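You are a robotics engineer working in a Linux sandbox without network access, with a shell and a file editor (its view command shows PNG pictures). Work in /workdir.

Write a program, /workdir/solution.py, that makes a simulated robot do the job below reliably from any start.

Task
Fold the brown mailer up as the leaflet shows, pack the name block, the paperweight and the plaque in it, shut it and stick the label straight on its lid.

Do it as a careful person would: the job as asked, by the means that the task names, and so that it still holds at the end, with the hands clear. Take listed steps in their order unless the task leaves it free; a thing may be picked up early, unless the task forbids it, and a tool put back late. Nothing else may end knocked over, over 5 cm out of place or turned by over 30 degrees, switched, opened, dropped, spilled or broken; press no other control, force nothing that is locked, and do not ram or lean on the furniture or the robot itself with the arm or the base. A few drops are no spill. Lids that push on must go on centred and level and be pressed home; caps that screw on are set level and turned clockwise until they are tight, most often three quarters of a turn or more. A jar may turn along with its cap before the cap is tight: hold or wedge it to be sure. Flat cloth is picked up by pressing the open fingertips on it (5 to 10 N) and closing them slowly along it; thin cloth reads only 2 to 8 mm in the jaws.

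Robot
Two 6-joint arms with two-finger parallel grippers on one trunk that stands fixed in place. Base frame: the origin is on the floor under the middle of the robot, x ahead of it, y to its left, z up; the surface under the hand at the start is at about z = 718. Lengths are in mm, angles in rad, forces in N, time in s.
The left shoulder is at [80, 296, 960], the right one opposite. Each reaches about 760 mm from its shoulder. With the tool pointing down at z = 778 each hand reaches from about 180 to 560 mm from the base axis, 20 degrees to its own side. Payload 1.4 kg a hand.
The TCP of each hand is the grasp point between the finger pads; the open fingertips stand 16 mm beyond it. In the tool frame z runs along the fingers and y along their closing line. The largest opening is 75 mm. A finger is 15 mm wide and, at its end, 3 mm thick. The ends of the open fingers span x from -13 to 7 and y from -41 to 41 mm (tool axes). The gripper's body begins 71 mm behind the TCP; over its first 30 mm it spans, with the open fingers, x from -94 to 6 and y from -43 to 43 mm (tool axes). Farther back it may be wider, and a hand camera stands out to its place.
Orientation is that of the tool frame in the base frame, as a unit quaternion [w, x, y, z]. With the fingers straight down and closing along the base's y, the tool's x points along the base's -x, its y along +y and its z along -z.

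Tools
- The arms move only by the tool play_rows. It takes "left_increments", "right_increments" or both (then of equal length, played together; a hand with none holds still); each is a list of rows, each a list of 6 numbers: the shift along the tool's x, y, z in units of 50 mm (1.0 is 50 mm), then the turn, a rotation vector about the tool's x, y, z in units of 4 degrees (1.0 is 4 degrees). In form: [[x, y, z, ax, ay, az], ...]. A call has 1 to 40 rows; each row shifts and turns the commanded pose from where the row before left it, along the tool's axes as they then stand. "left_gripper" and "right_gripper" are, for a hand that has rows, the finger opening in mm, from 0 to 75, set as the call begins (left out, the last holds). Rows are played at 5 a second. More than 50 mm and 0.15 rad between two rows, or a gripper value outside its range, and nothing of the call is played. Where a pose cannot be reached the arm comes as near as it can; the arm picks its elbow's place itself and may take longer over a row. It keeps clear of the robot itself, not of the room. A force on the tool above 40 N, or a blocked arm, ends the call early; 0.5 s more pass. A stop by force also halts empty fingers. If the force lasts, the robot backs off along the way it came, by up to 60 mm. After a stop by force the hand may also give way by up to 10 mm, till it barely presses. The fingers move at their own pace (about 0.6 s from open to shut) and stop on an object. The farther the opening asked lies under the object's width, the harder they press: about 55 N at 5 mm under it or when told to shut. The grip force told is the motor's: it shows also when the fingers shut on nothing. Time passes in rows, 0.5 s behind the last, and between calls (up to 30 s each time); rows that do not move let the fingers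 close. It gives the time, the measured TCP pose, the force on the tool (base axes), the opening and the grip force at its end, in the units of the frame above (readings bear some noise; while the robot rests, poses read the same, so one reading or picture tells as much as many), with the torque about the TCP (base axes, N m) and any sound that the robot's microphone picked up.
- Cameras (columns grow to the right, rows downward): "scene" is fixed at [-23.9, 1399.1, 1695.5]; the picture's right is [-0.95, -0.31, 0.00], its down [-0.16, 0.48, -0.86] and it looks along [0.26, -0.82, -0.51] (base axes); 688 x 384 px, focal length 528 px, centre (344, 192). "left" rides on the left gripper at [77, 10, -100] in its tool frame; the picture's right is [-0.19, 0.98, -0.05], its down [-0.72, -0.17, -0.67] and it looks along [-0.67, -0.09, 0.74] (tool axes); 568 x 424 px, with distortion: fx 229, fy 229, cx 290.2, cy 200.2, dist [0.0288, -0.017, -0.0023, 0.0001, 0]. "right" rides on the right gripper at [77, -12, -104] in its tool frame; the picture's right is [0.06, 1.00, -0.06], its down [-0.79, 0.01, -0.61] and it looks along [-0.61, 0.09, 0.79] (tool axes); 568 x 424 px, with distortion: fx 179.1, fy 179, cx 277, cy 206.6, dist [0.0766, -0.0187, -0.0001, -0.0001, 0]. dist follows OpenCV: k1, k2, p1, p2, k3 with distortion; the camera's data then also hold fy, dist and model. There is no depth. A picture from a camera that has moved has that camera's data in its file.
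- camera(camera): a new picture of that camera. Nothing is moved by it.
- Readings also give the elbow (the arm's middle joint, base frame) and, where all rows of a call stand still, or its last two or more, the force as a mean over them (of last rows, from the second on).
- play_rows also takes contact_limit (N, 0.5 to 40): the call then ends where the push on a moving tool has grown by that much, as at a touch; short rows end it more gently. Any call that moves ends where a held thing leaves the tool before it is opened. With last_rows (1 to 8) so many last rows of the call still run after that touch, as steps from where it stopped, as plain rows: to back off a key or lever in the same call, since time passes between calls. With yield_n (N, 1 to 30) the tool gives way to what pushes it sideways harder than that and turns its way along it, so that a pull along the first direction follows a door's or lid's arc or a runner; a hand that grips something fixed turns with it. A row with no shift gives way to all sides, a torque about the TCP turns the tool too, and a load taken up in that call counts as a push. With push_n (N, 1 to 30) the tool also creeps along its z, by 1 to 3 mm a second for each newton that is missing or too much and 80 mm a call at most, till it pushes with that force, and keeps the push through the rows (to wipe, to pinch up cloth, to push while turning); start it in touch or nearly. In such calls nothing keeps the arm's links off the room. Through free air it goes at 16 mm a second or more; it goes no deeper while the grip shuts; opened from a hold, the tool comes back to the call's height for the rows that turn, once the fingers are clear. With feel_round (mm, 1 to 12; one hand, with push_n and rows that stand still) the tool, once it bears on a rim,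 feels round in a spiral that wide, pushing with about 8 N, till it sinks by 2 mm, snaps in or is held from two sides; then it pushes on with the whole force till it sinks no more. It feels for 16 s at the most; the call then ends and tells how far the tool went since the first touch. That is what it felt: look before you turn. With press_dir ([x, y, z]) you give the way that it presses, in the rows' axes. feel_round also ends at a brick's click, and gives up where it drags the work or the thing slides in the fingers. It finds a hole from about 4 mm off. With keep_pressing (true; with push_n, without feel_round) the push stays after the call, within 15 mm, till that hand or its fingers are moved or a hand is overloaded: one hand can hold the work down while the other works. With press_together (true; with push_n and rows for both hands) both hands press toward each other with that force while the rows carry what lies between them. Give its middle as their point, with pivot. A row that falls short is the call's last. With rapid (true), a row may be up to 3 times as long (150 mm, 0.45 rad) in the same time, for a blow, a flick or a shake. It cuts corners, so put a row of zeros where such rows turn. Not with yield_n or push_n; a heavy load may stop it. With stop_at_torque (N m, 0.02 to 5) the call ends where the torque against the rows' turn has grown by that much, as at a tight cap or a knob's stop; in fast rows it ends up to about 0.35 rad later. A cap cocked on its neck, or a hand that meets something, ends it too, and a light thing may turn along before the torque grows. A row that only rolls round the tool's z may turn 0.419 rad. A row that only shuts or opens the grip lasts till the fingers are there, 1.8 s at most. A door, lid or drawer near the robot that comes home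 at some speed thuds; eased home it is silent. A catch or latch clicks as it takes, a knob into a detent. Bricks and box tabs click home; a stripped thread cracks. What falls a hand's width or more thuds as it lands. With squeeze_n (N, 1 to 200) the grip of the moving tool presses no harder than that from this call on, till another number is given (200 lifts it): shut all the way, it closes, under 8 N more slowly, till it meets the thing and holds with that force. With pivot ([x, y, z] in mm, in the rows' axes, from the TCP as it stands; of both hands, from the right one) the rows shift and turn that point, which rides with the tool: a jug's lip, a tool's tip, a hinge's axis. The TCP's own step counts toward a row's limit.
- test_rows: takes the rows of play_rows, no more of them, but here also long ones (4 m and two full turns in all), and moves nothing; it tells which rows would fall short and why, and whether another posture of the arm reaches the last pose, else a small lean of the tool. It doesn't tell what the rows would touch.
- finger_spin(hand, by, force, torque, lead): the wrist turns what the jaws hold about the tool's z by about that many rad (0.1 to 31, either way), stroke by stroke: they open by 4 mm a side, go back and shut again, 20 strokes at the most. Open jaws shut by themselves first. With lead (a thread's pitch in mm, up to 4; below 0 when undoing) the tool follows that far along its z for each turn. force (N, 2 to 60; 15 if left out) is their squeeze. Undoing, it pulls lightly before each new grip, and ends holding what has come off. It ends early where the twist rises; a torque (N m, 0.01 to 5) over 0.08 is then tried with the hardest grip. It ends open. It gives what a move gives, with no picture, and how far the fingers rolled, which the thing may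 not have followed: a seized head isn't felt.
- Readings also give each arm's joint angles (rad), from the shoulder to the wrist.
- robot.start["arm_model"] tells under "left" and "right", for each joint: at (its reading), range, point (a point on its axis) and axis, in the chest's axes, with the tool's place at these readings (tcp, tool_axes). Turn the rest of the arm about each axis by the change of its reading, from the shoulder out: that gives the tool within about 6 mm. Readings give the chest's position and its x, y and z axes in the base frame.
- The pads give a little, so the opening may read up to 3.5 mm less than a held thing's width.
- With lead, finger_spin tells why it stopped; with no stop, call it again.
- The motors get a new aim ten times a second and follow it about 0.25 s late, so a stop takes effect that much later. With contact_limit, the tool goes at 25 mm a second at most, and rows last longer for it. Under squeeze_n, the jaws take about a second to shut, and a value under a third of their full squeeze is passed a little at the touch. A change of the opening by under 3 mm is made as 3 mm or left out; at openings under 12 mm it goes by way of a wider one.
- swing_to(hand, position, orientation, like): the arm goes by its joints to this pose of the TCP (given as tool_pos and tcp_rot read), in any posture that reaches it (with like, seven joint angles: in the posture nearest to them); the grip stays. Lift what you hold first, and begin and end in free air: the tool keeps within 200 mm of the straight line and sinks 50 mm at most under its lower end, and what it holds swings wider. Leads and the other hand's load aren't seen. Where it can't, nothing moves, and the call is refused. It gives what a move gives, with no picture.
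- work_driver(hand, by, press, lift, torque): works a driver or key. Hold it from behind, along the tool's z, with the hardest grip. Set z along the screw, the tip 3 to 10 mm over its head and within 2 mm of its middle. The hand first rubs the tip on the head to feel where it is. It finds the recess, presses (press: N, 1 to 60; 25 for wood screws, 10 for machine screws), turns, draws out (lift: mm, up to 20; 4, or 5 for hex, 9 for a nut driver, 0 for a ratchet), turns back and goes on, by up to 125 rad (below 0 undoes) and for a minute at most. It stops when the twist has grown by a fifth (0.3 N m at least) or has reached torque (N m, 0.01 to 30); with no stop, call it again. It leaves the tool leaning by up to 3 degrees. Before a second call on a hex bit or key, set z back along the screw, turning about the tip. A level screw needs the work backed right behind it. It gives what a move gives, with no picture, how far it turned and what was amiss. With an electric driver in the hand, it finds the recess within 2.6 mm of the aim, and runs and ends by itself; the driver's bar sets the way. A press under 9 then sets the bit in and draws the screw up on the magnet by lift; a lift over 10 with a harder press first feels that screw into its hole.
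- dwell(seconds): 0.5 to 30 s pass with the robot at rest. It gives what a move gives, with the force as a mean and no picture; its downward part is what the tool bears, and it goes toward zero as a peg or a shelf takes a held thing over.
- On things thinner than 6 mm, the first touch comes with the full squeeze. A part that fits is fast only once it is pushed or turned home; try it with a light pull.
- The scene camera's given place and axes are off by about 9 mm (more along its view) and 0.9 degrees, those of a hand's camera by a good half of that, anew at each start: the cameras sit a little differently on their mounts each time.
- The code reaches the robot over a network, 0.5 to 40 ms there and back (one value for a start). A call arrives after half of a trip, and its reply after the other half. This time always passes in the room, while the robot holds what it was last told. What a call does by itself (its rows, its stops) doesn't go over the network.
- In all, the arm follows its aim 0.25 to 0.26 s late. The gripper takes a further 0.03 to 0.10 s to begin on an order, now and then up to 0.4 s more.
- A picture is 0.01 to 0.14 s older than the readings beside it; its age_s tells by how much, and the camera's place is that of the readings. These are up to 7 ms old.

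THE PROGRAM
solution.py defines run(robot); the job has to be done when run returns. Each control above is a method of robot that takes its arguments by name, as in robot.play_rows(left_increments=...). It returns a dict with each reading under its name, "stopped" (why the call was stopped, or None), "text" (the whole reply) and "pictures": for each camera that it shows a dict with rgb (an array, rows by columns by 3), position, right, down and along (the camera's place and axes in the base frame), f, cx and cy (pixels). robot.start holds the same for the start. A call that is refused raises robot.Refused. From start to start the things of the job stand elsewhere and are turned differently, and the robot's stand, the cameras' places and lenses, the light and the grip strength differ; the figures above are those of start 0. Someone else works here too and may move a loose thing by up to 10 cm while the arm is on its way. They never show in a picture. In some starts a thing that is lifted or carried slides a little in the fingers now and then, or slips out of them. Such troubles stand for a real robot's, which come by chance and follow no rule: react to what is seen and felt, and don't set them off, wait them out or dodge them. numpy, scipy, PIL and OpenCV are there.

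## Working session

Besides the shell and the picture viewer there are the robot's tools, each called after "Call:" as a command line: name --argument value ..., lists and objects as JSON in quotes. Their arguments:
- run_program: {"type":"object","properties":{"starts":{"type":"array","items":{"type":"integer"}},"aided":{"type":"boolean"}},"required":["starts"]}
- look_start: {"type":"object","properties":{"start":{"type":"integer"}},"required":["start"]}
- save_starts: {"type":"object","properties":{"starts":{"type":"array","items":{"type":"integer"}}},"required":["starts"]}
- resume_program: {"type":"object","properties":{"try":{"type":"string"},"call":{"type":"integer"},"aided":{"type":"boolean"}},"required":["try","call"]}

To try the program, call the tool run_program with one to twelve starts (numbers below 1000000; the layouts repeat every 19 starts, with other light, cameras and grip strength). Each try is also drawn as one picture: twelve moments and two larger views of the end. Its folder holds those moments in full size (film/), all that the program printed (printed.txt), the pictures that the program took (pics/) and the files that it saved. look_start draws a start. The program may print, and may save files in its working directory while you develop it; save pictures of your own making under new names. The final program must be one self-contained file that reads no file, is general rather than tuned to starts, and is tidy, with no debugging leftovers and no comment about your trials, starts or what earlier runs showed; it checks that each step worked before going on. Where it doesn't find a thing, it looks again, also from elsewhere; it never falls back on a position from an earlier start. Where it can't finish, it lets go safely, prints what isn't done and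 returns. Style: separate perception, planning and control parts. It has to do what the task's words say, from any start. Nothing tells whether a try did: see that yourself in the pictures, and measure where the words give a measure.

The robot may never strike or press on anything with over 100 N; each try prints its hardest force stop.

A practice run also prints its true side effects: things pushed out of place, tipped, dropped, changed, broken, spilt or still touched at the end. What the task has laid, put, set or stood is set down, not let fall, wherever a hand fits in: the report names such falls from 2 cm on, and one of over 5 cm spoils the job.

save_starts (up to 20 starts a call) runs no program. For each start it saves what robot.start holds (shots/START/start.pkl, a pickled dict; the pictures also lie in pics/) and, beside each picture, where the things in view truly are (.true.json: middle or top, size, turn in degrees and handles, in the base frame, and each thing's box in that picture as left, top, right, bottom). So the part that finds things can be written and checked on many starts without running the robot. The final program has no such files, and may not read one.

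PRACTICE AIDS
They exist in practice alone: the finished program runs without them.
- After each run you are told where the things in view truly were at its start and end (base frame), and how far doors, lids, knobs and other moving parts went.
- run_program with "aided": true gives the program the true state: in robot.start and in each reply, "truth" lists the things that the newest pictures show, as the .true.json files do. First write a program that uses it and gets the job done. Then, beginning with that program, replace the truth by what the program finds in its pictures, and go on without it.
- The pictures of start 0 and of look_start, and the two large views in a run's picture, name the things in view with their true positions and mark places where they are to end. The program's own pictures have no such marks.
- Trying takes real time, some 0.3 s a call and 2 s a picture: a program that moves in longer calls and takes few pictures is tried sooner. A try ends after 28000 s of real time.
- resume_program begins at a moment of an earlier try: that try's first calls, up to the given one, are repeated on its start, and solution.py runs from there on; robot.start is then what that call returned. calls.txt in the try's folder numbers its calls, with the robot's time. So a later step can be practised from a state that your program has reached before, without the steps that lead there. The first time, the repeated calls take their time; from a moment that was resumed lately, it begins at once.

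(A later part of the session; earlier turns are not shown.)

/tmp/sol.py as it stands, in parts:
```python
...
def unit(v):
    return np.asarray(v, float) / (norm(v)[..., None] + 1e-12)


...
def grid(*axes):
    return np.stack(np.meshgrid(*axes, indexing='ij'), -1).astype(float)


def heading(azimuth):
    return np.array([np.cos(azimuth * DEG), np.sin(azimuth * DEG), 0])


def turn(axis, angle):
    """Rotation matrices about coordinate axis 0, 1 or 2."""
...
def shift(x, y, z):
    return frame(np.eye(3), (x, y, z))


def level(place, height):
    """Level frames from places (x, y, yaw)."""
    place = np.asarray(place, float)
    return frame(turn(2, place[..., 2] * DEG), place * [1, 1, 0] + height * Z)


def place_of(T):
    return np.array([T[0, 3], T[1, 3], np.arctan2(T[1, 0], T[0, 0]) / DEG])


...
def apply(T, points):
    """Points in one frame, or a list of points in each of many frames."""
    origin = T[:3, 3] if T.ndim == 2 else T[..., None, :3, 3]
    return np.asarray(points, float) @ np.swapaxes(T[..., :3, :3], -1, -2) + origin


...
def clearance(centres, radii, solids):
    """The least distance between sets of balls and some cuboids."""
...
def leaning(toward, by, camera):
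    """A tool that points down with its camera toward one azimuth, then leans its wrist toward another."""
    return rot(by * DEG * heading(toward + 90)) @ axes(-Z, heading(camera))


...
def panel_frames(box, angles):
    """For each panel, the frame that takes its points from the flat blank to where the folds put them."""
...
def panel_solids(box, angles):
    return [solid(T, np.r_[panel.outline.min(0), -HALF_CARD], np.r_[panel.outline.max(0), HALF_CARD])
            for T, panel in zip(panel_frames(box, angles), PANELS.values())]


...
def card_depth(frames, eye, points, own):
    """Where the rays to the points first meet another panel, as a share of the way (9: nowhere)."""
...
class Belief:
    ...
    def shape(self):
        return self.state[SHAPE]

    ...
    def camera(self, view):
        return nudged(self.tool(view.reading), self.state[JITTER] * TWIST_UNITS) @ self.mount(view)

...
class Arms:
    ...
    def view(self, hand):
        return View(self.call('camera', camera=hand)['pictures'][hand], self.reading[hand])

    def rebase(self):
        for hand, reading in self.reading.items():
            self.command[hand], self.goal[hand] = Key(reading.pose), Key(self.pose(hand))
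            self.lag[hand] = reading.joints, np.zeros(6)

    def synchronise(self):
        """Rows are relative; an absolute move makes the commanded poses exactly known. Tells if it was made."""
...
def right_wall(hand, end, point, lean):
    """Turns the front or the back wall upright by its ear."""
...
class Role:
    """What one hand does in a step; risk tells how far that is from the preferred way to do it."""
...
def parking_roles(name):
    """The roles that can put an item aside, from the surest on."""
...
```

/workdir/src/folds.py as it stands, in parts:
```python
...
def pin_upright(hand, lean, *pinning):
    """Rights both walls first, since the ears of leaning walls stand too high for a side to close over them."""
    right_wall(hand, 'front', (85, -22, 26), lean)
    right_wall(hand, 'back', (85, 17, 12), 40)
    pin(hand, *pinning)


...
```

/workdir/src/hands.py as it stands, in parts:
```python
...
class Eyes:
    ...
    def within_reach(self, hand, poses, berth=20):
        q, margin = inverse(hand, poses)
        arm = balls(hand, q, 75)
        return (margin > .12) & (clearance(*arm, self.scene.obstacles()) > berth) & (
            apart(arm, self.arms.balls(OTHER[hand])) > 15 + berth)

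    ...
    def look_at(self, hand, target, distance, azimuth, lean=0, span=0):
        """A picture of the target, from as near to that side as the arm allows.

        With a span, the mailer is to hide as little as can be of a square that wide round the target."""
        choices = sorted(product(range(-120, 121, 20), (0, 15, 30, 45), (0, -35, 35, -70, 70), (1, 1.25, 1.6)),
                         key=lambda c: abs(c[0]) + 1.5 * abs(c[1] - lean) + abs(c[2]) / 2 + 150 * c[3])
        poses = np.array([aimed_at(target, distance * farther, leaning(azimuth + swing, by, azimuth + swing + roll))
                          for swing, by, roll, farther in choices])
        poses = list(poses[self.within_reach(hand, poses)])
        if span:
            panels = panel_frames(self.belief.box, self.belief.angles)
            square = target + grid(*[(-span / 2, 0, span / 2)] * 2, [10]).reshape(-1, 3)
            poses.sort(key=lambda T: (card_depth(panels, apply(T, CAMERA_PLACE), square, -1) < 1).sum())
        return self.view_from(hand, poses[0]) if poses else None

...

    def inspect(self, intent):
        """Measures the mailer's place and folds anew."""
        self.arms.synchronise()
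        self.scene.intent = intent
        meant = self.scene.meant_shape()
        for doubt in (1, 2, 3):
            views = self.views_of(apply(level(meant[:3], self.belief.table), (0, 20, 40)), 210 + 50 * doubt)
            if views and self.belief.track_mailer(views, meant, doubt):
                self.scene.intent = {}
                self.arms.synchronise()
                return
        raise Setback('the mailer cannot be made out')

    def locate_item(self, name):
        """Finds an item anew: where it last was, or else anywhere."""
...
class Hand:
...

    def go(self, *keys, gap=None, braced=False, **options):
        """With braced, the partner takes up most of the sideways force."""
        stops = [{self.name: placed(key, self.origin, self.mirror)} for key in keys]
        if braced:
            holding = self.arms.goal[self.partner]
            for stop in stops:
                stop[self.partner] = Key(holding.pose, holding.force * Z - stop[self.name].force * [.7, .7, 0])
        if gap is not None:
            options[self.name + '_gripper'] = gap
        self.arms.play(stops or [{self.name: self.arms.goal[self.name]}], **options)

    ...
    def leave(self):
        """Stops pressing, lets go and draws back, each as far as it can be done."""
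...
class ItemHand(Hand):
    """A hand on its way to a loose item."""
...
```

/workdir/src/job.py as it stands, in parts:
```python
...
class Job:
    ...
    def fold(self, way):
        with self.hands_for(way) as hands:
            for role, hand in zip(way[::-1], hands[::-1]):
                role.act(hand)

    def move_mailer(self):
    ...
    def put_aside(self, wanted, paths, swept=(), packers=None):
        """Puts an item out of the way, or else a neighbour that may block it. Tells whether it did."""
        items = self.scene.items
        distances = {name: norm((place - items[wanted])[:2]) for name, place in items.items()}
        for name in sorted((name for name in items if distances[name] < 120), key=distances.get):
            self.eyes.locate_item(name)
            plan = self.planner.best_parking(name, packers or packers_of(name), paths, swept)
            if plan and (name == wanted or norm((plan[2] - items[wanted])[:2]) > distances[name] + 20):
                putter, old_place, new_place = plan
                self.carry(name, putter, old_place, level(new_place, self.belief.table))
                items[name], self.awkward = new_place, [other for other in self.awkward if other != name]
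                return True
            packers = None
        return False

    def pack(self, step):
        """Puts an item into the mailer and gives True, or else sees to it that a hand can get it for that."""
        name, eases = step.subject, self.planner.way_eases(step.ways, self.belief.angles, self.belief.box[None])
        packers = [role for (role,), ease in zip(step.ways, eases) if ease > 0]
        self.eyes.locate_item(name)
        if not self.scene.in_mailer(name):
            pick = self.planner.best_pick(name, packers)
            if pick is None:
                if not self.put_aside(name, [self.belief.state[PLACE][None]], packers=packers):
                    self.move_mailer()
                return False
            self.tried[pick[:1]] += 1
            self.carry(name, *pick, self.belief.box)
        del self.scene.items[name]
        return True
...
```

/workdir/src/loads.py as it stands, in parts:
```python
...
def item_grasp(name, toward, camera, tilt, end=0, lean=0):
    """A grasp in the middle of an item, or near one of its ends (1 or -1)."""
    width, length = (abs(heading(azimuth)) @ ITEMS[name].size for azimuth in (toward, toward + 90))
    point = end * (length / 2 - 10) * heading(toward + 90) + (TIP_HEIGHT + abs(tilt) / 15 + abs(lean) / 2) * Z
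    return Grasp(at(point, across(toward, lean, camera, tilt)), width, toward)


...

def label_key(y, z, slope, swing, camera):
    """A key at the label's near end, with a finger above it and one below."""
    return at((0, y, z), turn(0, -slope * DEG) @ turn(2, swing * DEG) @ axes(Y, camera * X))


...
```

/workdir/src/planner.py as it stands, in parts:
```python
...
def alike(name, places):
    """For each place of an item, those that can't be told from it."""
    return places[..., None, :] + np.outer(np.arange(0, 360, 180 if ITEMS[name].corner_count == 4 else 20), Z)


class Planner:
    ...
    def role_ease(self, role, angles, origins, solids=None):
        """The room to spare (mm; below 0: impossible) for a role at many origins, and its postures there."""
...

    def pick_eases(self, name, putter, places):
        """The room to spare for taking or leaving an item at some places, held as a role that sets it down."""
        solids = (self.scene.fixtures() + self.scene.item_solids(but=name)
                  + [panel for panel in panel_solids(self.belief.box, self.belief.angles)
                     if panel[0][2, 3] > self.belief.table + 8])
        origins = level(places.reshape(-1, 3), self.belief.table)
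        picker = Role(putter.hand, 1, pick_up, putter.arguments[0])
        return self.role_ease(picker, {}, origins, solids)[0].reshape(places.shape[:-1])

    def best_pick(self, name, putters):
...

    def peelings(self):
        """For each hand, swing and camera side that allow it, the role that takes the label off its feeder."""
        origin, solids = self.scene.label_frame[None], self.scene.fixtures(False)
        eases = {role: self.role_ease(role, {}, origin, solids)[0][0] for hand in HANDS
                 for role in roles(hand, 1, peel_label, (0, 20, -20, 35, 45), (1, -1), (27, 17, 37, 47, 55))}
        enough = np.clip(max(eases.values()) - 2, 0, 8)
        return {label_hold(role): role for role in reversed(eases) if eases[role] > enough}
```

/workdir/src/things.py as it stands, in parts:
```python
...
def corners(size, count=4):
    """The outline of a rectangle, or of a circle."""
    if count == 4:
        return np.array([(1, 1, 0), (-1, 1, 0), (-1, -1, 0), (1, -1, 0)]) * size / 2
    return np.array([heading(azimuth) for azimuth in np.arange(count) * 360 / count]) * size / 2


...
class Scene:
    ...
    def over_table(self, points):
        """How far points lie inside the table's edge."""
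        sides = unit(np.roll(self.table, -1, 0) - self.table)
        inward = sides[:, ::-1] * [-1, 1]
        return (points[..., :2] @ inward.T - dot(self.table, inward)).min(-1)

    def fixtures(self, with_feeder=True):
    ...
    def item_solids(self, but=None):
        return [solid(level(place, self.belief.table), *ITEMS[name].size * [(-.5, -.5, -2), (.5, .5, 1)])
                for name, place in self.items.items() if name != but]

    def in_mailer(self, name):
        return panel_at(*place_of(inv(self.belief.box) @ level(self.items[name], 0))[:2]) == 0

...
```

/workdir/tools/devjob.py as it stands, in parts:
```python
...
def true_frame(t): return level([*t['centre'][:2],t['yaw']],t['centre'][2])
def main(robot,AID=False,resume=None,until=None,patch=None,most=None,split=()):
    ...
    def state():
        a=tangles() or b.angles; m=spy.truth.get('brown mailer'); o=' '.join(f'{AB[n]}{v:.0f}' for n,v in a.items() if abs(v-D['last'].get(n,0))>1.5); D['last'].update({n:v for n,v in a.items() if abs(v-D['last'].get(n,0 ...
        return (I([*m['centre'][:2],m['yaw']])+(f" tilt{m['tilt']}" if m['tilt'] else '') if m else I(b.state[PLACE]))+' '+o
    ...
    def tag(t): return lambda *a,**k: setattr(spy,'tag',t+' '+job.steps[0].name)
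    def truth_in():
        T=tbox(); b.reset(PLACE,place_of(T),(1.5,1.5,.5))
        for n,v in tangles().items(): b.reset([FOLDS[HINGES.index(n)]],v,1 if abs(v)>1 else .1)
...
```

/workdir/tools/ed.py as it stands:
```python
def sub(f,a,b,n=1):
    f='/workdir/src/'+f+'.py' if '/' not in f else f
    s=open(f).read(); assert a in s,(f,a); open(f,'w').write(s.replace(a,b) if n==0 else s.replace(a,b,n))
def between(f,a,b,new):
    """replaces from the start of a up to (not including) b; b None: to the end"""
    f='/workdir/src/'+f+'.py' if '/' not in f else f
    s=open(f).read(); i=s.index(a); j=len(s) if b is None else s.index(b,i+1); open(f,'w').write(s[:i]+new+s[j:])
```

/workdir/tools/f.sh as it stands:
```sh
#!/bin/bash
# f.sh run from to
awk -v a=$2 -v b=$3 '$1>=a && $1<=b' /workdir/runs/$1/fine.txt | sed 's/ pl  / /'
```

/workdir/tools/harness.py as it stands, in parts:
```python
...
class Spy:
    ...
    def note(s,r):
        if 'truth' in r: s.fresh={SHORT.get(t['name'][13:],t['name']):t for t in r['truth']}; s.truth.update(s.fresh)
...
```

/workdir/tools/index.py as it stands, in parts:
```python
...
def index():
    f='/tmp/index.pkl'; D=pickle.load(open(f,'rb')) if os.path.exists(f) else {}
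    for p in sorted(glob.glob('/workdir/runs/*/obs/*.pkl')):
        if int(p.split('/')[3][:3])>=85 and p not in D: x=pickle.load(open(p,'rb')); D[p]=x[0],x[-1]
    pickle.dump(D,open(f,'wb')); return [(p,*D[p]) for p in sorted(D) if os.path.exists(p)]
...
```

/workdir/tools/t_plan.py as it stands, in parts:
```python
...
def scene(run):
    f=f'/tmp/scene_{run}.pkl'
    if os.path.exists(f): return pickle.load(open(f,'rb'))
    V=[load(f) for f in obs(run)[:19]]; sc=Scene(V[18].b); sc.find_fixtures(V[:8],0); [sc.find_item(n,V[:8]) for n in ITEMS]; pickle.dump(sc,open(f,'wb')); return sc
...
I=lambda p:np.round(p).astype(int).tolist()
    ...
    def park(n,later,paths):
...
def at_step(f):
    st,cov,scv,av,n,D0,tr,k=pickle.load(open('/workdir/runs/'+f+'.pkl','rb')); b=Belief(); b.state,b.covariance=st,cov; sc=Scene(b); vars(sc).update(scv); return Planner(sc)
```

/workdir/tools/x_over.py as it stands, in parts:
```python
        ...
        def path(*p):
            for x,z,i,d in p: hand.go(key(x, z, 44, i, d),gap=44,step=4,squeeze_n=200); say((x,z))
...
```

```bash
cd /workdir; export OMP_NUM_THREADS=1; sed -n '/STEP 3/,$p' runs/141_start439/log.txt | cut -c1-170; ls runs/141_start4*/at*.pkl | tr '\n' ' '
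```

```text
STEP 3 fold the front wall @ 193
move 193 l+1 pin[19, 60] r3 [176,-10] [340,300,-20] 12/12
glance 197 l err[0,1,0,0]
= 217 t554 [328,275,-13] b84 err[-1,-1,1,0]
fold 217 r+1 fold_front[15] r1 + l+1 pin[18] r0
glance 221 l err[-1,-1,1,0]
glance 226 r err[-1,-1,1,0]
= 248 t644 [328,275,-13] f87 rfe-11 lfe-11 err[-1,0,1,0]
STEP 4 fold the right front ear @ 248
move 248 l-1 grip_wall[0] r0 [30,-54,27] [460,280,-100] 29/29
glance 252 l err[-1,0,1,0]
= 277 t706 [453,279,-100] err[-1,-1,1,0] lfe-6
fold 277 r+1 fold_ear['front'] r0 + l-1 pin[16, 50] r0
glance 281 l err[-1,-1,1,0] lfe-6
glance 286 r err[-1,-1,1,0] lfe-6
= 307 t787 [453,278,-100] f81 rfe88 err[-1,-1,1,0] lfe-5
STEP 5 fold the right back ear @ 307
fold 307 r+1 fold_ear['back'] r0 + l-1 pin[16, 50] r0
glance 311 l err[-1,-1,1,0] lfe-5
glance 316 r err[-1,-1,1,0] lfe-6
= 337 t868 [453,278,-100] b77 rbe87 err[-1,-1,1,0]
STEP 6 fold the left front ear @ 337
move 337 l+1 grip_wall[0] r0 [30,-57,27] [380,240,-100] 9/9
glance 341 l err[-1,-1,1,0]
= 362 t923 [376,243,-99] f78 err[0,-1,0,0]
fold 362 l-1 fold_ear['front'] r0 + r+1 pin[16, 50] r0
glance 365 r err[0,-2,0,0]
glance 370 l err[0,-1,0,0]
= 391 t996 [376,243,-99] f80 lfe90 err[0,-1,0,0]
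STEP 7 fold the left back ear @ 391
fold 391 l-1 fold_ear['back'] r0 + r+1 pin[16, 50] r0
glance 394 r err[0,-1,0,0]
glance 399 l err[0,-1,0,0]
= 420 t1070 [376,243,-99] lbe86 err[0,-1,0,0]
STEP 8 raise the right side @ 420
move 420 l+1 grip_wall[0] r0 [30,-58,27] [440,300,-110] 9/9
glance 424 l err[0,-1,0,0]
= 445 t1125 [432,298,-110] f78 err[0,-1,0,0]
fold 445 r+1 raise_side[15, 44] r2 + l-1 pin[16, 50] r0
glance 449 l err[0,-1,0,0]
glance 454 r err[0,-1,0,0]
= 482 t1215 [432,298,-110] ro30 rt7 ri15 err[0,-1,0,0] ro+7 ri-15
STEP 9 raise the left side @ 482
move 482 l-1 grip_wall[0] r0 [30,-59,27] [480,140,-80] 19/19
glance 486 l err[0,-1,0,0] ro+7 ri-15
= 509 t1271 [473,143,-79] f76 err[-1,1,0,0] ro+8 ri-15
fold 509 l-1 raise_side[0, 50] r0 + r+1 pin[16, 50] r0
glance 512 r err[-1,0,0,0] ro+8 ri-15
glance 517 l err[-1,0,0,0] ro+16 ri-13
= 545 t1344 [473,143,-79] ro23 rt6 ri13 lo31 lt14 li7 err[-1,0,0,0] ro+7 ri-13 lo+10 lt-13
STEP 10 roll the right side in @ 545
fold 545 r+1 fold_side[0, 28] r0 + l-1 pin_upright[20, 16, 50] r2
glance 549 l err[-1,0,0,0] ro+7 ri-13 lo+10 lt-13
glance 557 l err[-3,0,1,0] f-13 ro+7 ri-13 lo+10 lt-13
glance 565 l err[-8,-6,-3,0] f-13 b-5 ro+7 ri-13 lo+15 lt-13
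glance 570 r err[-8,-6,-3,0] f-13 b-5 ro+6 ri-13 lo+21 lt-10
> 583 heard: click, click
= 607 t1480 [480,139,-76] f88 b88 rbe89 ro90 rt80 ri99 lo23 lt10 li4 err[-2,1,1,0] rt+10 lo+6 lt-10
STEP 11 roll the left side in @ 607
fold 607 l-1 fold_side[0, 20] r1 + r+1 pin[16, 50] r0
glance 610 r err[-1,1,1,0] rt+10 lo+6 lt-10
glance 615 l err[-1,2,1,0] rt+10 lo+6 lt-10
> 628 heard: click, click
= 652 t1578 [478,136,-76] lbe90 lo90 lt92 li88 err[-1,1,0,0] rt+10
STEP 12 pack the name block @ 652
END 1 2 m m 3 m 4 m 5 6 m 7 8 m 9 m 10 11 12 [478,136,-76] f89 b89 l-27 rfe90 rbe90 ro90 rt80 ri99 lfe90 lbe90 lo90 lt92 li88 nam[-472,-173,8,-158,0] pla[-457,-64,7,-108,
runs/141_start429/at240.pkl runs/141_start429/at285.pkl runs/141_start429/at315.pkl runs/141_start429/at371.pkl runs/141_start429/at401.pkl runs/141_start429/at430.pkl runs/141_start429/at459.pkl runs/141_start429/at48.pkl runs/141_start429/at496.pkl runs/141_start429/at532.pkl runs/141_start429/at600.pkl runs/141_start429/at648.pkl runs/141_start439/at193.pkl runs/141_start439/at248.pkl runs/141_start439/at307.pkl runs/141_start439/at337.pkl runs/141_start439/at391.pkl runs/141_start439/at420.pkl runs/141_start439/at48.pkl runs/141_start439/at482.pkl runs/141_start439/at545.pkl runs/141_start439/at607.pkl runs/141_start439/at652.pkl runs/141_start439/at91.pkl 
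```

```bash
cd /workdir && export OMP_NUM_THREADS=1; cat > /tmp/a.py <<'E'
import sys,glob; sys.path.insert(0,'/workdir/tools')
from t_plan import *
f=sorted(glob.glob('/workdir/runs/141_start429/at*.pkl'),key=lambda f:int(f.split('at')[-1][:-4]))[-1]
P=at_step(f[14:-4]); sc=P.scene; b=P.belief; n='name block'
print(b.table, sc.items, b.state[PLACE], I(sc.table))
sc.items[n]=np.array([206+sc.items[n][0]-272,108+sc.items[n][1]-350,92.]); print(sc.items[n],sc.over_table(sc.items[n]))
st=alike(n,sc.items[n]); res=[]
for r in parking_roles(n): res.append((P.pick_eases(n,r,st).max(),r.hand,r.risk))
print(sorted(res)[-5:])
res=[]
for hand,tw,tilt,end,lean in product(HANDS,(90,65,115,50,130),(0,20,32,40,47,55,-12,-28),(0,1,-1),(0,10,-10,20,-20,30,-30)):
    if end and tw!=90: continue
    r=Role(hand,1,set_down,item_grasp(n,tw,1,tilt,end,lean),np.zeros(3),0); e=P.pick_eases(n,r,st); res.append((round(e.max(),1),int(e.argmax()),hand,tw,tilt,end,lean))
for x in sorted(res)[::-1][:40]: print(*x)
E
python /tmp/a.py
```

```text
714.2850379123377 {'name block': array([275., 350.,  60.]), 'plaque': array([680.1,  12.6, 156. ]), 'paperweight': array([575., 300., 200.])} [ 417.6   24.1 -100.7] [[892, -288], [884, 376], [860, 400], [836, 408], [428, 480], [228, 480], [204, 456], [188, 352], [52, -640], [52, -648], [60, -680], [84, -704], [484, -768], [716, -776], [724, -776], [748, -752], [892, -600]]
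[209. 108.  92.] 53.946992366575984
[(np.float64(-0.4169692530977045), 'right', 17.666666666666664), (np.float64(-0.20912849809508316), 'left', 13.133333333333333), (np.float64(-0.14285654809054904), 'right', 15.0), (np.float64(-0.08851867844521166), 'right', 16.333333333333332), (np.float64(-0.003048949362323583), 'right', 17.133333333333333)]
8.2 1 left 130 -12 0 30
7.6 1 left 130 -28 0 30
7.5 1 left 50 47 0 30
7.4 1 left 50 40 0 30
7.3 1 left 50 32 0 30
7.1 0 left 50 -12 0 -30
7.0 1 left 130 -28 0 0
6.6 1 left 90 -12 -1 30
6.5 1 right 130 -28 0 30
6.5 1 left 130 -28 0 20
6.5 0 left 50 0 0 -30
6.3 1 left 90 0 -1 30
6.3 0 right 130 47 0 -30
6.2 0 right 130 40 0 -30
5.8 1 left 130 0 0 30
5.7 1 left 90 20 -1 30
5.4 1 left 90 32 -1 30
5.4 1 left 90 -12 0 30
5.3 1 left 130 -12 0 20
5.2 1 left 90 40 -1 30
5.2 0 left 50 -28 0 -30
5.1 1 left 90 0 0 30
5.0 1 left 90 47 -1 30
4.6 1 left 130 -28 0 10
4.6 1 left 50 47 0 20
4.6 0 left 50 -28 0 -20
4.5 1 left 90 20 0 30
4.4 1 left 50 40 0 20
4.2 1 left 90 -12 1 30
4.1 1 left 90 32 0 30
4.0 0 left 90 -12 -1 -30
3.9 1 right 130 -28 0 20
3.9 1 left 90 0 1 30
3.8 1 left 90 40 0 30
3.8 0 left 50 -12 0 -20
3.7 1 left 90 47 0 30
3.7 0 right 130 47 0 -20
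3.6 0 right 50 -12 0 -30
3.6 0 left 50 -28 0 0
3.5 1 left 115 -12 0 30
```

```bash
cd /workdir && tools/f.sh 141_start439 546 592 | cut -c1-150; for r in runs/13[0-7]_start* runs/141_start*; do [ -f $r/log.txt ] && echo $r $(grep -A4 "pin_upright" $r/log.txt | grep -E "glance" | sed -n '3p;4p;7p;8p' | sed -E 's/.*err(\S*).*/\1/') $(grep -A1 "STEP 10" $r/log.txt | tail -1 | cut -c9-70); done
```

```text
546 r[452,-294,285] d[0,-2,0] F[0,2,2] g75
547 l[-247,-168,285] d[-2,-2,0] F[0,1,2] g24
548 l[-86,-65,83] d[0,1,0] F[0,0,3] g24
550 l[-86,-31,34] d[0,0,0] F[-1,-3,1] g24
551 l[-86,-29,34] d[2,2,1] F[0,1,1] g2/24 y141
552 l[-87,-21,24] d[1,0,0] F[-2,-3,14] g2/22 f93
553 l[-86,-20,26] d[2,1,1] F[1,2,0] g2/22
554 l[-86,-22,25] d[1,0,0] F[1,2,-1] g24 f87
555 l[-87,-49,82] d[0,-2,-1] F[1,4,-1] g24
556 l[-88,-8,74] d[-1,0,0] F[-1,-3,1] g24
558 l[-87,19,20] d[1,0,0] F[-1,-3,2] g24
559 l[-90,22,20] d[2,2,0] F[2,2,1] g2/24 x479 y137 yaw-76
560 l[-89,21,15] d[3,7,5] F[-2,-2,18] g2/21 f89 b83
561 l[-90,25,18] d[3,10,7] F[1,2,0] g2/22 f87
562 l[-92,18,13] d[1,3,3] F[-1,-1,1] g24 lo27
563 l[-93,-23,60] d[1,-2,-1] F[1,2,-1] g24
564 l[-33,-5,32] d[0,-1,0] F[-1,-4,2] g50
566 l[-32,-5,2] d[1,-1,1] F[0,-1,13] g50 lo20 lt11 li5
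567 l[-33,-6,1] d[0,-2,-2] F[-2,1,20] g50
568 r[428,-323,285] d[0,-3,0] F[0,1,0] g0
569 r[210,-42,33] d[-1,1,0] F[1,-7,2] g0 ro24
571 r[84,-13,74] d[-4,0,2] F[-1,6,-1] g0 rbe89 ro89 rt8 ri17
572 r[102,-13,51] d[-2,0,5] F[4,-7,14] g0 rbe81 ro52 rt94
573 dw  rt96
574 r[133,-14,69] d[0,1,-1] F[-2,6,0] g0 ro47 rt56
575 r[122,-39,72] d[1,-1,1] F[0,-7,2] g72 ro49
576 r[56,-37,74] d[2,-2,1] F[7,4,3] g72 rfe95 rbe92 ro91 ri15
577 r[66,-38,62] d[2,-2,0] F[6,-4,3] g45/2 rfe99
578 r[64,-28,39] d[4,-16,-7] F[6,-7,4] g45/2 rt85 ri34
579 r[70,-22,33] d[4,-10,-5] F[7,-8,2] g38 rfe95 rt88 ri43
580 r[73,-17,20] d[4,-5,-3] F[4,-4,4] g33 b84 rfe90 rt92 ri56
581 r[82,-17,22] d[4,-4,-4] F[3,-3,-4] g9/55 rbe90 rt68 ri112
582 r[82,-19,23] d[-2,-5,2] F[12,-11,4] g10/56 rt73 ri107 lo23 x481 y139 tilt3
583 r[84,-18,25] d[0,-5,-1] F[4,-4,2] g13 b88 rt80 ri100 lo21 tilt0
584 r[85,-18,19] d[1,-5,8] F[2,-3,20] g10/56
585 r[82,-13,13] d[-1,0,-1] F[-2,3,-2] g20
586 r[82,-15,70] d[-1,-2,-1] F[-1,1,-1] g20
587 r[78,-15,70] d[-3,-2,2] F[4,-4,1] g0
588 r[77,-19,48] d[-4,-6,-8] F[0,-1,2] g0 ri99
589 r[76,-27,40] d[-5,-14,-16] F[-3,2,3] g0
590 r[75,-14,52] d[-5,-1,-3] F[2,-2,0] g0
591 r[78,-29,115] d[-2,-2,-1] F[-3,6,-1] g0
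592 l[-30,-5,4] d[1,0,1] F[-1,-4,3] g50
runs/130_start97
runs/131_start104 [1,-1,-1,1] [1,-1,-1,1] r+1 fold_side[0, 28] r0 + l-1 pin_upright[20, 16, 50] r2
runs/131_start116 [-2,-3,-1,0] [-2,-3,-1,0] r+1 fold_side[0, 28] r0 + l-1 pin_upright[20, 16, 50] r0
runs/131_start85
runs/131_start89 [4,-2,1,0] [4,-2,1,0] [0,1,0,0] [0,1,0,0] l-1 grip_wall[0] r0 [30,-57,27] [380,200,-90] 5/5
runs/131_start90
runs/131_start92 [-4,-4,-2,1] [-4,-4,-2,1] r+1 fold_side[0, 28] r0 + l-1 pin_upright[20, 16, 50] r2
runs/133_start128 [2,1,-1,0] [2,1,-1,0] r+1 fold_side[0, 28] r0 + l-1 pin_upright[20, 16, 50] r2
runs/134_start130 [-3,-2,-2,0] [-3,-2,-2,0] r+1 fold_side[0, 28] r0 + l-1 pin_upright[20, 16, 50] r2
runs/134_start142 [2,0,0,0] [2,0,0,0] r+1 fold_side[0, 28] r0 + l-1 pin_upright[20, 16, 50] r2
runs/134_start77 [-2,-1,-1,0] [-2,-1,-1,0] r+1 fold_side[0, 28] r0 + l-1 pin_upright[20, 16, 50] r2
runs/134_start82 [1,1,-1,0] [1,1,-1,0] r+1 fold_side[0, 28] r0 + l-1 pin_upright[20, 16, 50] r2
runs/134_start85 [0,-2,0,0] [0,-2,0,0] r+1 fold_side[0, 28] r0 + l-1 pin_upright[20, 16, 50] r2
runs/134_start86 [1,-1,-1,-1] [1,-1,-1,-1] r+1 fold_side[0, 28] r0 + l-1 pin_upright[20, 16, 50] r2
runs/135_start130
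runs/137_start104
runs/141_start429 [-1,1,1,0] [-1,1,1,0] r+1 fold_side[0, 28] r0 + l-1 pin_upright[20, 16, 50] r2
runs/141_start439 [-8,-6,-3,0] [-8,-6,-3,0] r+1 fold_side[0, 28] r0 + l-1 pin_upright[20, 16, 50] r2
```

```bash
cd /workdir && export OMP_NUM_THREADS=1; cat > /tmp/a.py <<'E'
import sys,glob; sys.path.insert(0,'/workdir/tools')
from t_plan import *
P=at_step('141_start429/at648'); sc=P.scene; b=P.belief; n=sys.argv[1]
sc.table=np.array([(900,800),(100,800),(100,-800),(900,-800.)]); sc.items={n:sc.items[n]}; b.state[PLACE]=(600,0,-90); sc.feeder=None
places=grid(np.arange(160,281,10),np.arange(0,481,40),np.arange(0,180,15)); st=alike(n,places)
def cover(R):
    ok=np.zeros(places.shape[:3],bool)
    for r in R:
        if (~ok).any(): ok[~ok]=P.pick_eases(n,r,st[~ok]).max(-1)>1
    return ok
A=cover(parking_roles(n))
B=A|cover([Role(hand,1,set_down,item_grasp(n,tw,1,tilt,0,lean),np.zeros(3),0) for hand,tw,tilt,lean in product(HANDS,(50,130,70,110),(0,20,32,40,47,55,-12,-28),(0,10,-10))])
O=level(places[:,:,0].reshape(-1,3),b.table); 
C=np.max([P.role_ease(Role(h,1,pin,(0,0,16),leaning(t,by,t+c),6),{},O)[0] for h,t,by,c in product(HANDS,range(-90,91,30),(15,30,45,55),range(0,360,45))],0).reshape(places.shape[:2])>1
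for i in range(len(places)): print(int(places[i,0,0,0]),*[''.join('0123456789ab#'[k] for k in M[i].sum(-1)) for M in (A,B)],''.join('.#'[int(k)] for k in C[i]))
E
python /tmp/a.py 'name block' > /tmp/1.txt & python /tmp/a.py 'paperweight' > /tmp/2.txt; wait; python /tmp/a.py plaque > /tmp/3.txt; paste /tmp/1.txt /tmp/2.txt /tmp/3.txt
```

```text
160 00000000000a# 00000000000a# ####.......##	160 000000000000# 000000000000# ####.......##	160 000000000000# 000000000000# ####.......##
170 44444444444b# 44444444444b# #############	170 000000000000# 000000000000# #############	170 000000000003# 000000000003# #############
180 77777777777## 77777777777## #############	180 00000000000## 00000000000## #############	180 12211110000a# 12211110000b# #############
190 99999999999## 99999999999## #############	190 00000000000## 00000000000## #############	190 87777766666## 87777766666## #############
200 9999999999a## bbbbbbbbbbb## #############	200 ############# ############# #############	200 b############ b############ #############
210 bbbbbbbbbbb## ############# #############	210 ############# ############# #############	210 ############# ############# #############
220 ############# ############# #############	220 ############# ############# #############	220 ############# ############# #############
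230 ############# ############# #############	230 ############# ############# #############	230 ############# ############# #############
240 ############# ############# #############	240 ############# ############# #############	240 ############# ############# #############
250 ############# ############# #############	250 ############# ############# #############	250 ############# ############# #############
260 ############# ############# #############	260 ############# ############# #############	260 ############# ############# #############
270 ############# ############# #############	270 ############# ############# #############	270 ############# ############# #############
280 ############# ############# #############	280 ############# ############# #############	280 ############# ############# #############
```

```bash
cd /workdir && export OMP_NUM_THREADS=1 && python - <<'E'
import sys; sys.path.insert(0,'tools')
from ed import *
sub('hands','''        With a span, the mailer is to hide as little as can be of a square that wide round the target."""''','''        With a span, as little as can be is to be hidden of a square that wide round the target."""''')
sub('hands','''        poses = list(poses[self.within_reach(hand, poses)])
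        if span:
            panels = panel_frames(self.belief.box, self.belief.angles)
            square = target + grid(*[(-span / 2, 0, span / 2)] * 2, [10]).reshape(-1, 3)
            poses.sort(key=lambda T: (card_depth(panels, apply(T, CAMERA_PLACE), square, -1) < 1).sum())
''','''        poses = list(poses[self.within_reach(hand, poses)])
        if span:
            square = target + grid(*[(-span / 2, 0, span / 2)] * 2, [10]).reshape(-1, 3)
            poses.sort(key=lambda T: self.scene.hidden(apply(T, CAMERA_PLACE), square).sum())
''')
sub('things','''    def in_mailer(self, name):''','''    def hidden(self, eye, points):
        """Which points the mailer or a fixture hides from an eye."""
        behind_card = card_depth(panel_frames(self.belief.box, self.belief.angles), eye, points, -1) < 1
        return behind_card | (clearance(np.linspace(eye, points, 20, axis=1), 0, self.fixtures()) < 0)

    def in_mailer(self, name):''')
sub('hands','''    def go(self, *keys, gap=None, braced=False, **options):''','''    def inspect(self, intent):
        """Leaves the work for both cameras to measure the mailer anew."""
        self.engaged = False
        self.eyes.inspect(intent)
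        self.arms.park(self.partner)
        self.origin = self.eyes.belief.box

    def go(self, *keys, gap=None, braced=False, **options):''')
sub('folds','''    right_wall(hand, 'back', (85, 17, 12), 40)
''','''    right_wall(hand, 'back', (85, 17, 12), 40)
    hand.inspect({'front': 88, 'back': 86})
''')
sub('job','''            for role, hand in zip(way[::-1], hands[::-1]):
''','''            for role, hand in zip(way[::-1], hands[::-1]):
                hand.origin = self.belief.box
''')
sub('loads','''def label_key(''','''def slide(hand, height, R, way):
    """Draws an item along the table under the fingertips."""
    key = at(height * Z, R, 6 * (TABLE_FRICTION * unit(way) - Z))
    pin(hand, height * Z, R, 6)
    hand.go(key, Key(shift(*way) @ key.pose, key.force), step=6, hold=1)


def label_key(''')
sub('planner','''    def pick_eases(self, name, putter, places):
        """The room to spare for taking or leaving an item at some places, held as a role that sets it down."""
        solids = (self.scene.fixtures() + self.scene.item_solids(but=name)
                  + [panel for panel in panel_solids(self.belief.box, self.belief.angles)
                     if panel[0][2, 3] > self.belief.table + 8])
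        origins = level(places.reshape(-1, 3), self.belief.table)
        picker = Role(putter.hand, 1, pick_up, putter.arguments[0])
        return self.role_ease(picker, {}, origins, solids)[0].reshape(places.shape[:-1])
''','''    def surroundings(self, name):
        """The solids that a hand has to keep clear of while it gets an item."""
        panels = panel_solids(self.belief.box, self.belief.angles)
        return (self.scene.fixtures() + self.scene.item_solids(but=name)
                + [panel for panel in panels if panel[0][2, 3] > self.belief.table + 8])

    def pick_eases(self, name, putter, places):
        """The room to spare for taking or leaving an item at some places, held as a role that sets it down."""
        origins = level(places.reshape(-1, 3), self.belief.table)
        picker = Role(putter.hand, 1, pick_up, putter.arguments[0])
        return self.role_ease(picker, {}, origins, self.surroundings(name))[0].reshape(places.shape[:-1])
''')
sub('planner','''    def peelings(self):''','''    def best_slide(self, name):
        """For an item that no hand can take where it lies, a role that draws it to where one can; or None."""
        item, place, solids = ITEMS[name], self.scene.items[name], self.surroundings(name)
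        origin = level(place, self.belief.table)
        ways = np.array([np.zeros(3), *(60 * heading(azimuth) for azimuth in range(0, 360, 30))])
        places = place + ways @ origin[:3, :3].T
        eases = np.max([self.pick_eases(name, putter, alike(name, places)) for putter in parking_roles(name)], (0, 2))
        rims = apply(level(places, self.belief.table + 10), rim(corners(item.size, item.corner_count), 10)[0])
        merits = np.min([eases, clearance(rims, 0, solids), self.scene.over_table(rims).min(-1)], 0)
        if eases[0] > 1 or merits.max() < 6:
            return None
        sliders = [Role(hand, 1, slide, item.size[2], leaning(toward, lean, toward + roll), ways[merits.argmax()])
                   for lean, roll, toward, hand in product((15, 30, 45), (0, 90, -90, 180), range(0, 360, 30), HANDS)]
        return next((role for role in sliders if self.role_ease(role, {}, origin[None], solids)[0][0] > 3), None)

    def peelings(self):''')
sub('job','''            packers = None
        return False
''','''            packers = None
        return self.slide_free(wanted)

    def slide_free(self, name):
        """Draws an item out of a place where no hand can take it. Tells whether it did."""
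        role = self.planner.best_slide(name)
        if role is None:
            return False
        hand = ItemHand(self.eyes, role.hand, name, self.scene.items[name])
        self.arms.park(OTHER[hand.name])
        try:
            role.act(hand)
        finally:
            hand.leave()
        self.eyes.locate_item(name)
        return True
''')
E
cat > /tmp/a.py <<'E'
import sys,glob; sys.path.insert(0,'/workdir/tools')
from t_plan import *
P=at_step('141_start429/at648'); sc=P.scene; b=P.belief
for n,p in (('name block',[209,108,92.]),('name block',[180,-100,80.]),('paperweight',[185,0,10.]),('plaque',[178,-200,60.]),('plaque',[300,-200,60.]),('paperweight',[330,-400,60.]),('paperweight',[800,300,60.]),('name block',[780,300,90.]),('name block',[340,40,80.])):
    old=sc.items[n]; sc.items[n]=np.array(p); t=time.time(); r=P.best_slide(n); Rz=turn(2,p[2]*DEG)
    print(n,p,r and (r.hand,np.round(Rz@r.arguments[1][:,2],2),np.round(Rz@r.arguments[1][:,0],2),I(Rz@r.arguments[2])),round(time.time()-t,1)); sc.items[n]=old
E
python /tmp/a.py
python - <<'E'
import glob
for run,pics in (('140_start439',(572,652,749,785)),('140_start429',(730,))):
    calls=[l.split() for l in open(f'/workdir/runs/{run}/calls.txt')]; cams=[int(c[0]) for c in calls if c[-1]=='camera']
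    ns=sorted(int(f.split('/')[-1].split('_')[0]) for f in glob.glob(f'/workdir/runs/{run}/pics/*.png'))[3:]
    for p in pics: k=cams[ns.index(p)]; print(run,p,[' '.join(c) for c in calls[k-1:k+3]])
E
```

```text
name block [209, 108, 92.0] ('left', array([-0.3, -0. , -1. ]), array([-0.,  1., -0.]), [32, -51, 0]) 1.6
name block [180, -100, 80.0] ('left', array([-0.5, -0.2, -0.9]), array([-0.3,  0.9, -0. ]), [59, -10, 0]) 2.0
paperweight [185, 0, 10.0] ('left', array([-0.5, -0.1, -0.9]), array([-0.2,  1. , -0. ]), [59, 10, 0]) 2.4
plaque [178, -200, 60.0] ('right', array([-0.5,  0. , -0.9]), array([ 0.,  1., -0.]), [52, -30, 0]) 3.2
plaque [300, -200, 60.0] None 2.8
paperweight [330, -400, 60.0] None 1.7
paperweight [800, 300, 60.0] None 2.3
name block [780, 300, 90.0] None 1.1
name block [340, 40, 80.0] ('left', array([-0. , -0.2, -1. ]), array([ 0.2,  0.9, -0.3]), [-46, 39, 0]) 1.5
140_start439 572 ['518 1274.6 s camera', '519 1278.5 s swing_to', '520 1279.2 s swing_to', '521 1285.9 s play_rows']
140_start439 652 ['595 1435.7 s camera', '596 1442.8 s swing_to', '597 1443.5 s swing_to', '598 1450.0 s play_rows']
140_start439 749 ['690 1642.5 s camera', '691 1645.7 s swing_to', '692 1646.4 s swing_to', '693 1654.0 s play_rows']
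140_start439 785 ['725 1714.9 s camera', '726 1723.7 s swing_to', '727 1724.4 s swing_to', '728 1732.0 s play_rows']
140_start429 730 ['675 1657.2 s camera', '676 1663.5 s swing_to', '677 1664.2 s swing_to', '678 1670.7 s play_rows']
```

```bash
cd /workdir && export OMP_NUM_THREADS=1 && python - <<'E'
import sys; sys.path.insert(0,'tools')
from ed import *
sub('planner','''        eases = np.max([self.pick_eases(name, putter, alike(name, places)) for putter in parking_roles(name)], (0, 2))
        rims = apply(level(places, self.belief.table + 10), rim(corners(item.size, item.corner_count), 10)[0])
        merits = np.min([eases, clearance(rims, 0, solids), self.scene.over_table(rims).min(-1)], 0)
        if eases[0] > 1 or merits.max() < 6:
''','''        grasps = sum(self.pick_eases(name, putter, alike(name, places)).max(1) > 1 for putter in parking_roles(name))
        rims = apply(level(places, self.belief.table + 10), rim(corners(item.size, item.corner_count), 10)[0])
        merits = grasps * (np.minimum(clearance(rims, 0, solids), self.scene.over_table(rims).min(-1)) > 10)
        if grasps[0] or not merits.any():
''')
E
python /tmp/a.py
cat > tools/graft.py <<'E'
"""resumes an unaided try with the belief of an aided one on the same start"""
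import sys; sys.path.insert(0,'/workdir/tools')
from devjob import *
def patch(job,spy,L):
    job.arms.rebase(); job.arms.synchronise()
    for h in HANDS: job.arms.view(h)
    spy.note(spy.robot.camera(camera='scene'))
    L['truth_in']()
    for n in job.scene.items:
        if n in spy.truth: job.scene.items[n]=place_of(L['D']['G']@true_frame(spy.truth[n]))
    job.eyes.inspect({}); L['truth_in'](); job.eyes.inspect({})
E
cat > solution.py <<'E'
import sys; sys.path.insert(0,'/workdir/tools')
from graft import *
def run(robot): main(robot,most=4,resume='141_start429/at648',patch=patch,until='pack the paper')
E
```

```text
name block [209, 108, 92.0] ('left', array([-0.3, -0. , -1. ]), array([-0.,  1., -0.]), [53, -28, 0]) 1.7
name block [180, -100, 80.0] ('left', array([-0.5, -0.2, -0.9]), array([-0.3,  0.9, -0. ]), [59, -10, 0]) 2.0
paperweight [185, 0, 10.0] ('left', array([-0.5, -0.1, -0.9]), array([-0.2,  1. , -0. ]), [56, -21, 0]) 2.6
plaque [178, -200, 60.0] ('right', array([-0.5,  0. , -0.9]), array([ 0.,  1., -0.]), [60, 0, 0]) 3.2
plaque [300, -200, 60.0] None 2.8
paperweight [330, -400, 60.0] None 1.5
paperweight [800, 300, 60.0] None 2.2
name block [780, 300, 90.0] None 1.1
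name block [340, 40, 80.0] ('left', array([-0. , -0.2, -1. ]), array([ 0.2,  0.9, -0.3]), [-56, -21, 0]) 1.5
```

Call:
resume_program --try "140_start429" --call 677 --aided true

```text
start 429: the program ran to its end; ended at 1973 s after 151 calls; force stops 1, the hardest at 40 N; side effects: none; picture: runs/142_start429/film.png
truly, at the start (base frame, mm): brown mailer middle [315.0, -92.0, 713.0], turned -105.0 degrees; name block middle [281.0, 161.0, 721.0], turned 94.0 degrees; brown mailer inside top [319.0, -93.0, 715.0], turned -105.0 degrees; paperweight middle [530.0, 44.0, 720.0], turned -143.0 degrees; plaque middle [645.0, 91.0, 720.0], turned -23.0 degrees; label middle [280.0, -502.0, 787.0], turned -77.0 degrees; brown mailer right back ear middle [363.0, -218.0, 713.0], turned to 0.0 degrees (shut 90.0, open 0.0); brown mailer right outer wall middle [284.0, -204.0, 713.0], turned to -0.0 degrees (shut 90.0, open 0.0); brown mailer back wall middle [393.0, -114.0, 713.0], turned to -0.0 degrees (shut 90.0, open 0.0); brown mailer right wall top middle [276.0, -234.0, 713.0], turned to 0.0 degrees (shut 90.0, open 0.0); brown mailer right lid wing middle [444.0, -229.0, 713.0], turned to 0.0 degrees (shut 90.0, open 0.0); brown mailer right inner wall middle [267.0, -263.0, 713.0], turned to 0.0 degrees (shut 90.0, open 0.0); brown mailer lid middle [469.0, -135.0, 713.0], turned to -0.0 degrees (shut 90.0, open 0.0); brown mailer right front ear middle [209.0, -175.0, 713.0], turned to -0.0 degrees (shut 90.0, open 0.0); brown mailer front wall middle [237.0, -71.0, 713.0], turned to 0.0 degrees (shut 90.0, open 0.0); brown mailer left back ear middle [420.0, -9.0, 713.0], turned to 0.0 degrees (shut 90.0, open 0.0)
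truly, at the end (base frame, mm): brown mailer middle [417.0, 26.0, 713.0], turned -101.0 degrees; name block middle [441.0, 40.0, 724.0], turned 79.0 degrees; brown mailer inside top [421.0, 25.0, 715.0], turned -101.0 degrees; plaque middle [414.0, 353.0, 720.0], turned 0.0 degrees; label middle [280.0, -502.0, 787.0], turned -77.0 degrees; label feeder middle [322.0, -492.0, 749.0], turned -77.0 degrees; brown mailer left wall top middle [433.0, 109.0, 768.0], turned to 89.9 degrees (shut 90.0, open 0.0); brown mailer right lid wing middle [473.0, -83.0, 817.0], turned to -0.0 degrees (shut 90.0, open 0.0); brown mailer left lid wing middle [509.0, 107.0, 817.0], turned to 0.1 degrees (shut 90.0, open 0.0); brown mailer left outer wall middle [434.0, 113.0, 741.0], turned to 89.5 degrees (shut 90.0, open 0.0); brown mailer left inner wall middle [432.0, 106.0, 741.0], turned to 90.5 degrees (shut 90.0, open 0.0); brown mailer right wall top middle [401.0, -58.0, 768.0], turned to 91.2 degrees (shut 90.0, open 0.0); brown mailer right front ear middle [371.0, -52.0, 740.0], turned to 89.5 degrees (shut 90.0, open 0.0); brown mailer right outer wall middle [401.0, -61.0, 741.0], turned to 89.5 degrees (shut 90.0, open 0.0); brown mailer left back ear middle [463.0, 104.0, 740.0], turned to 89.5 degrees (shut 90.0, open 0.0); brown mailer right inner wall middle [402.0, -55.0, 741.0], turned to 89.1 degrees (shut 90.0, open 0.0)
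truly, parts that move: brown mailer right back ear turns from 90 (shut) to 0 (open) degrees: 0 at the start, -53.5 to 147.8 on the way, 89.5 at the end; brown mailer right outer wall turns from 90 (shut) to 0 (open) degrees: -0 at the start, -0 to 90.5 on the way, 89.5 at the end; brown mailer back wall turns from 90 (shut) to 0 (open) degrees: -0 at the start, -0 to 153.1 on the way, 89.3 at the end; brown mailer right wall top turns from 90 (shut) to 0 (open) degrees: 0 at the start, 0 to 107.1 on the way, 91.2 at the end; brown mailer right lid wing turns from 90 (shut) to 0 (open) degrees: 0 at the start, 0 to 0 on the way, -0 at the end; brown mailer right inner wall turns from 90 (shut) to 0 (open) degrees: 0 at the start, 0 to 108.1 on the way, 89.1 at the end; brown mailer lid turns from 90 (shut) to 0 (open) degrees: -0 at the start, -45.3 to 32.2 on the way, -22.4 at the end; brown mailer right front ear turns from 90 (shut) to 0 (open) degrees: -0 at the start, -30.4 to 150 on the way, 89.5 at the end
```

```bash
cd /workdir; cut -c1-170 runs/142_start429/log.txt; cat > solution.py <<'E'
import sys; sys.path.insert(0,'/workdir/tools')
from graft import *
def run(robot): main(robot,most=4,resume='141_start439/at545',patch=patch,until='roll the left')
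E
```

```text
!! 16 lost 1 4
!! 25 lost 2 4
= 36 t1740 [417,26,-101] f89 b89 l-22 rfe90 rbe90 ro90 rt91 ri89 lfe90 lbe90 lo90 lt90 li90 err[9,-12,2,2] lfe-88 lbe-90 lo-89 li-90
= 49 t1765 [417,26,-101] err[8,-9,2,2]
STEP 12 pack the name block @ 648
> 649 right hand out of reach, approached as far as the arm can: row 5 (row 5: joint 4 at its end (1 is at the shoulder); short by 19.0 mm and 0.07 rad)
!! 649 a move ended early (out of reach) @ locate_item:134 park:148 travel:140
= 663 t1795 [417,26,-101] rt91 ri89 lt90 li90 err[0,1,1,0]
spot 666 name block False [275,350,60] e[64,241,-31]
spot 688 name block True [208,107,92] e[-2,-1,0]
spot 690 name block True [209,107,92] e[-2,-1,0]
spot 693 name block True [208,107,92] e[-2,-1,1]
spot 700 name block True [263,82,91] e[0,0,1]
= 713 t1900 [417,26,-101] err[-1,1,1,0]
spot 716 name block True [263,81,91] e[0,-2,1]
carry 716 name block l [263,81,271] > [422,24,-101]
spot 719 name block True [263,80,91] e[0,-2,1]
spot 721 name block True [263,81,91] e[0,-2,1]
put 735 nam[-18,21,11,180,0]
= 748 t1967 [417,26,-101] err[0,1,1,0]
STEP 13 pack the paperweight @ 748
END 12 !649 a move ended early (out of reach) 13 [417,26,-101] f89 b89 l-22 rfe90 rbe90 ro90 rt91 ri89 lfe90 lbe90 lo90 lt90 li90 nam[-18,21,11,180,0] pla[-320,-65,7,101,
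```

Call:
resume_program --try "140_start439" --call 692 --aided true

```text
start 439: the program ran to its end; ended at 2381 s after 321 calls; force stops 1, the hardest at 40 N; side effects: none; picture: runs/143_start439/film.png
truly, at the start (base frame, mm): brown mailer middle [346.0, 165.0, 723.0], turned -51.0 degrees; name block middle [196.0, 552.0, 731.0], turned 126.0 degrees; brown mailer inside top [349.0, 167.0, 725.0], turned -51.0 degrees; paperweight middle [304.0, 385.0, 730.0], turned -175.0 degrees; plaque middle [305.0, 564.0, 730.0], turned 176.0 degrees; label middle [355.0, -132.0, 797.0], turned -42.0 degrees; brown mailer front wall middle [283.0, 114.0, 723.0], turned to 0.0 degrees (shut 90.0, open 0.0); brown mailer right front ear middle [351.0, 30.0, 723.0], turned to -0.0 degrees (shut 90.0, open 0.0); label feeder middle [384.0, -100.0, 759.0], turned -42.0 degrees; brown mailer left inner wall middle [236.0, 303.0, 723.0], turned to 0.0 degrees (shut 90.0, open 0.0); brown mailer right outer wall middle [418.0, 74.0, 723.0], turned to -0.0 degrees (shut 90.0, open 0.0); brown mailer left wall top middle [254.0, 280.0, 723.0], turned to 0.0 degrees (shut 90.0, open 0.0); brown mailer left front ear middle [216.0, 200.0, 723.0], turned to -0.0 degrees (shut 90.0, open 0.0); brown mailer left outer wall middle [274.0, 255.0, 723.0], turned to -0.0 degrees (shut 90.0, open 0.0); brown mailer right wall top middle [437.0, 50.0, 723.0], turned to 0.0 degrees (shut 90.0, open 0.0); brown mailer left back ear middle [341.0, 299.0, 723.0], turned to 0.0 degrees (shut 90.0, open 0.0)
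truly, at the end (base frame, mm): brown mailer middle [451.0, 183.0, 723.0], turned -82.0 degrees; name block middle [196.0, 552.0, 731.0], turned 126.0 degrees; brown mailer inside top [455.0, 184.0, 725.0], turned -82.0 degrees; paperweight middle [364.0, 702.0, 730.0], turned -44.0 degrees; plaque middle [305.0, 564.0, 730.0], turned 176.0 degrees; label middle [355.0, -132.0, 797.0], turned -42.0 degrees; brown mailer left inner wall middle [429.0, 349.0, 763.0], turned to 9.5 degrees (shut 90.0, open 0.0); brown mailer left front ear middle [411.0, 264.0, 749.0], turned to 87.8 degrees (shut 90.0, open 0.0); brown mailer left wall top middle [433.0, 325.0, 745.0], turned to 6.3 degrees (shut 90.0, open 0.0); brown mailer left lid wing middle [520.0, 290.0, 823.0], turned to 0.0 degrees (shut 90.0, open 0.0); brown mailer left outer wall middle [436.0, 296.0, 733.0], turned to 21.5 degrees (shut 90.0, open 0.0); brown mailer front wall middle [399.0, 176.0, 750.0], turned to 91.0 degrees (shut 90.0, open 0.0); brown mailer left back ear middle [470.0, 276.0, 750.0], turned to 79.2 degrees (shut 90.0, open 0.0); brown mailer tuck flap middle [572.0, 199.0, 886.0], turned to -1.1 degrees (shut 90.0, open 0.0); brown mailer lid middle [532.0, 194.0, 822.0], turned to -30.9 degrees (shut 90.0, open 0.0); label feeder middle [384.0, -100.0, 759.0], turned -42.0 degrees
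truly, parts that move: brown mailer front wall turns from 90 (shut) to 0 (open) degrees: 0 at the start, 0 to 139.1 on the way, 91 at the end; brown mailer right front ear turns from 90 (shut) to 0 (open) degrees: -0 at the start, -10.1 to 147.9 on the way, 89.5 at the end; brown mailer left inner wall turns from 90 (shut) to 0 (open) degrees: 0 at the start, 0 to 22.7 on the way, 9.5 at the end; brown mailer right outer wall turns from 90 (shut) to 0 (open) degrees: -0 at the start, -0 to 90.7 on the way, 89.6 at the end; brown mailer left wall top turns from 90 (shut) to 0 (open) degrees: 0 at the start, 0 to 18.4 on the way, 6.3 at the end; brown mailer left front ear turns from 90 (shut) to 0 (open) degrees: -0 at the start, -10.1 to 152.3 on the way, 87.8 at the end; brown mailer left outer wall turns from 90 (shut) to 0 (open) degrees: -0 at the start, -0 to 61.9 on the way, 21.5 at the end; brown mailer right wall top turns from 90 (shut) to 0 (open) degrees: 0 at the start, -0.1 to 101.5 on the way, 94.9 at the end
```

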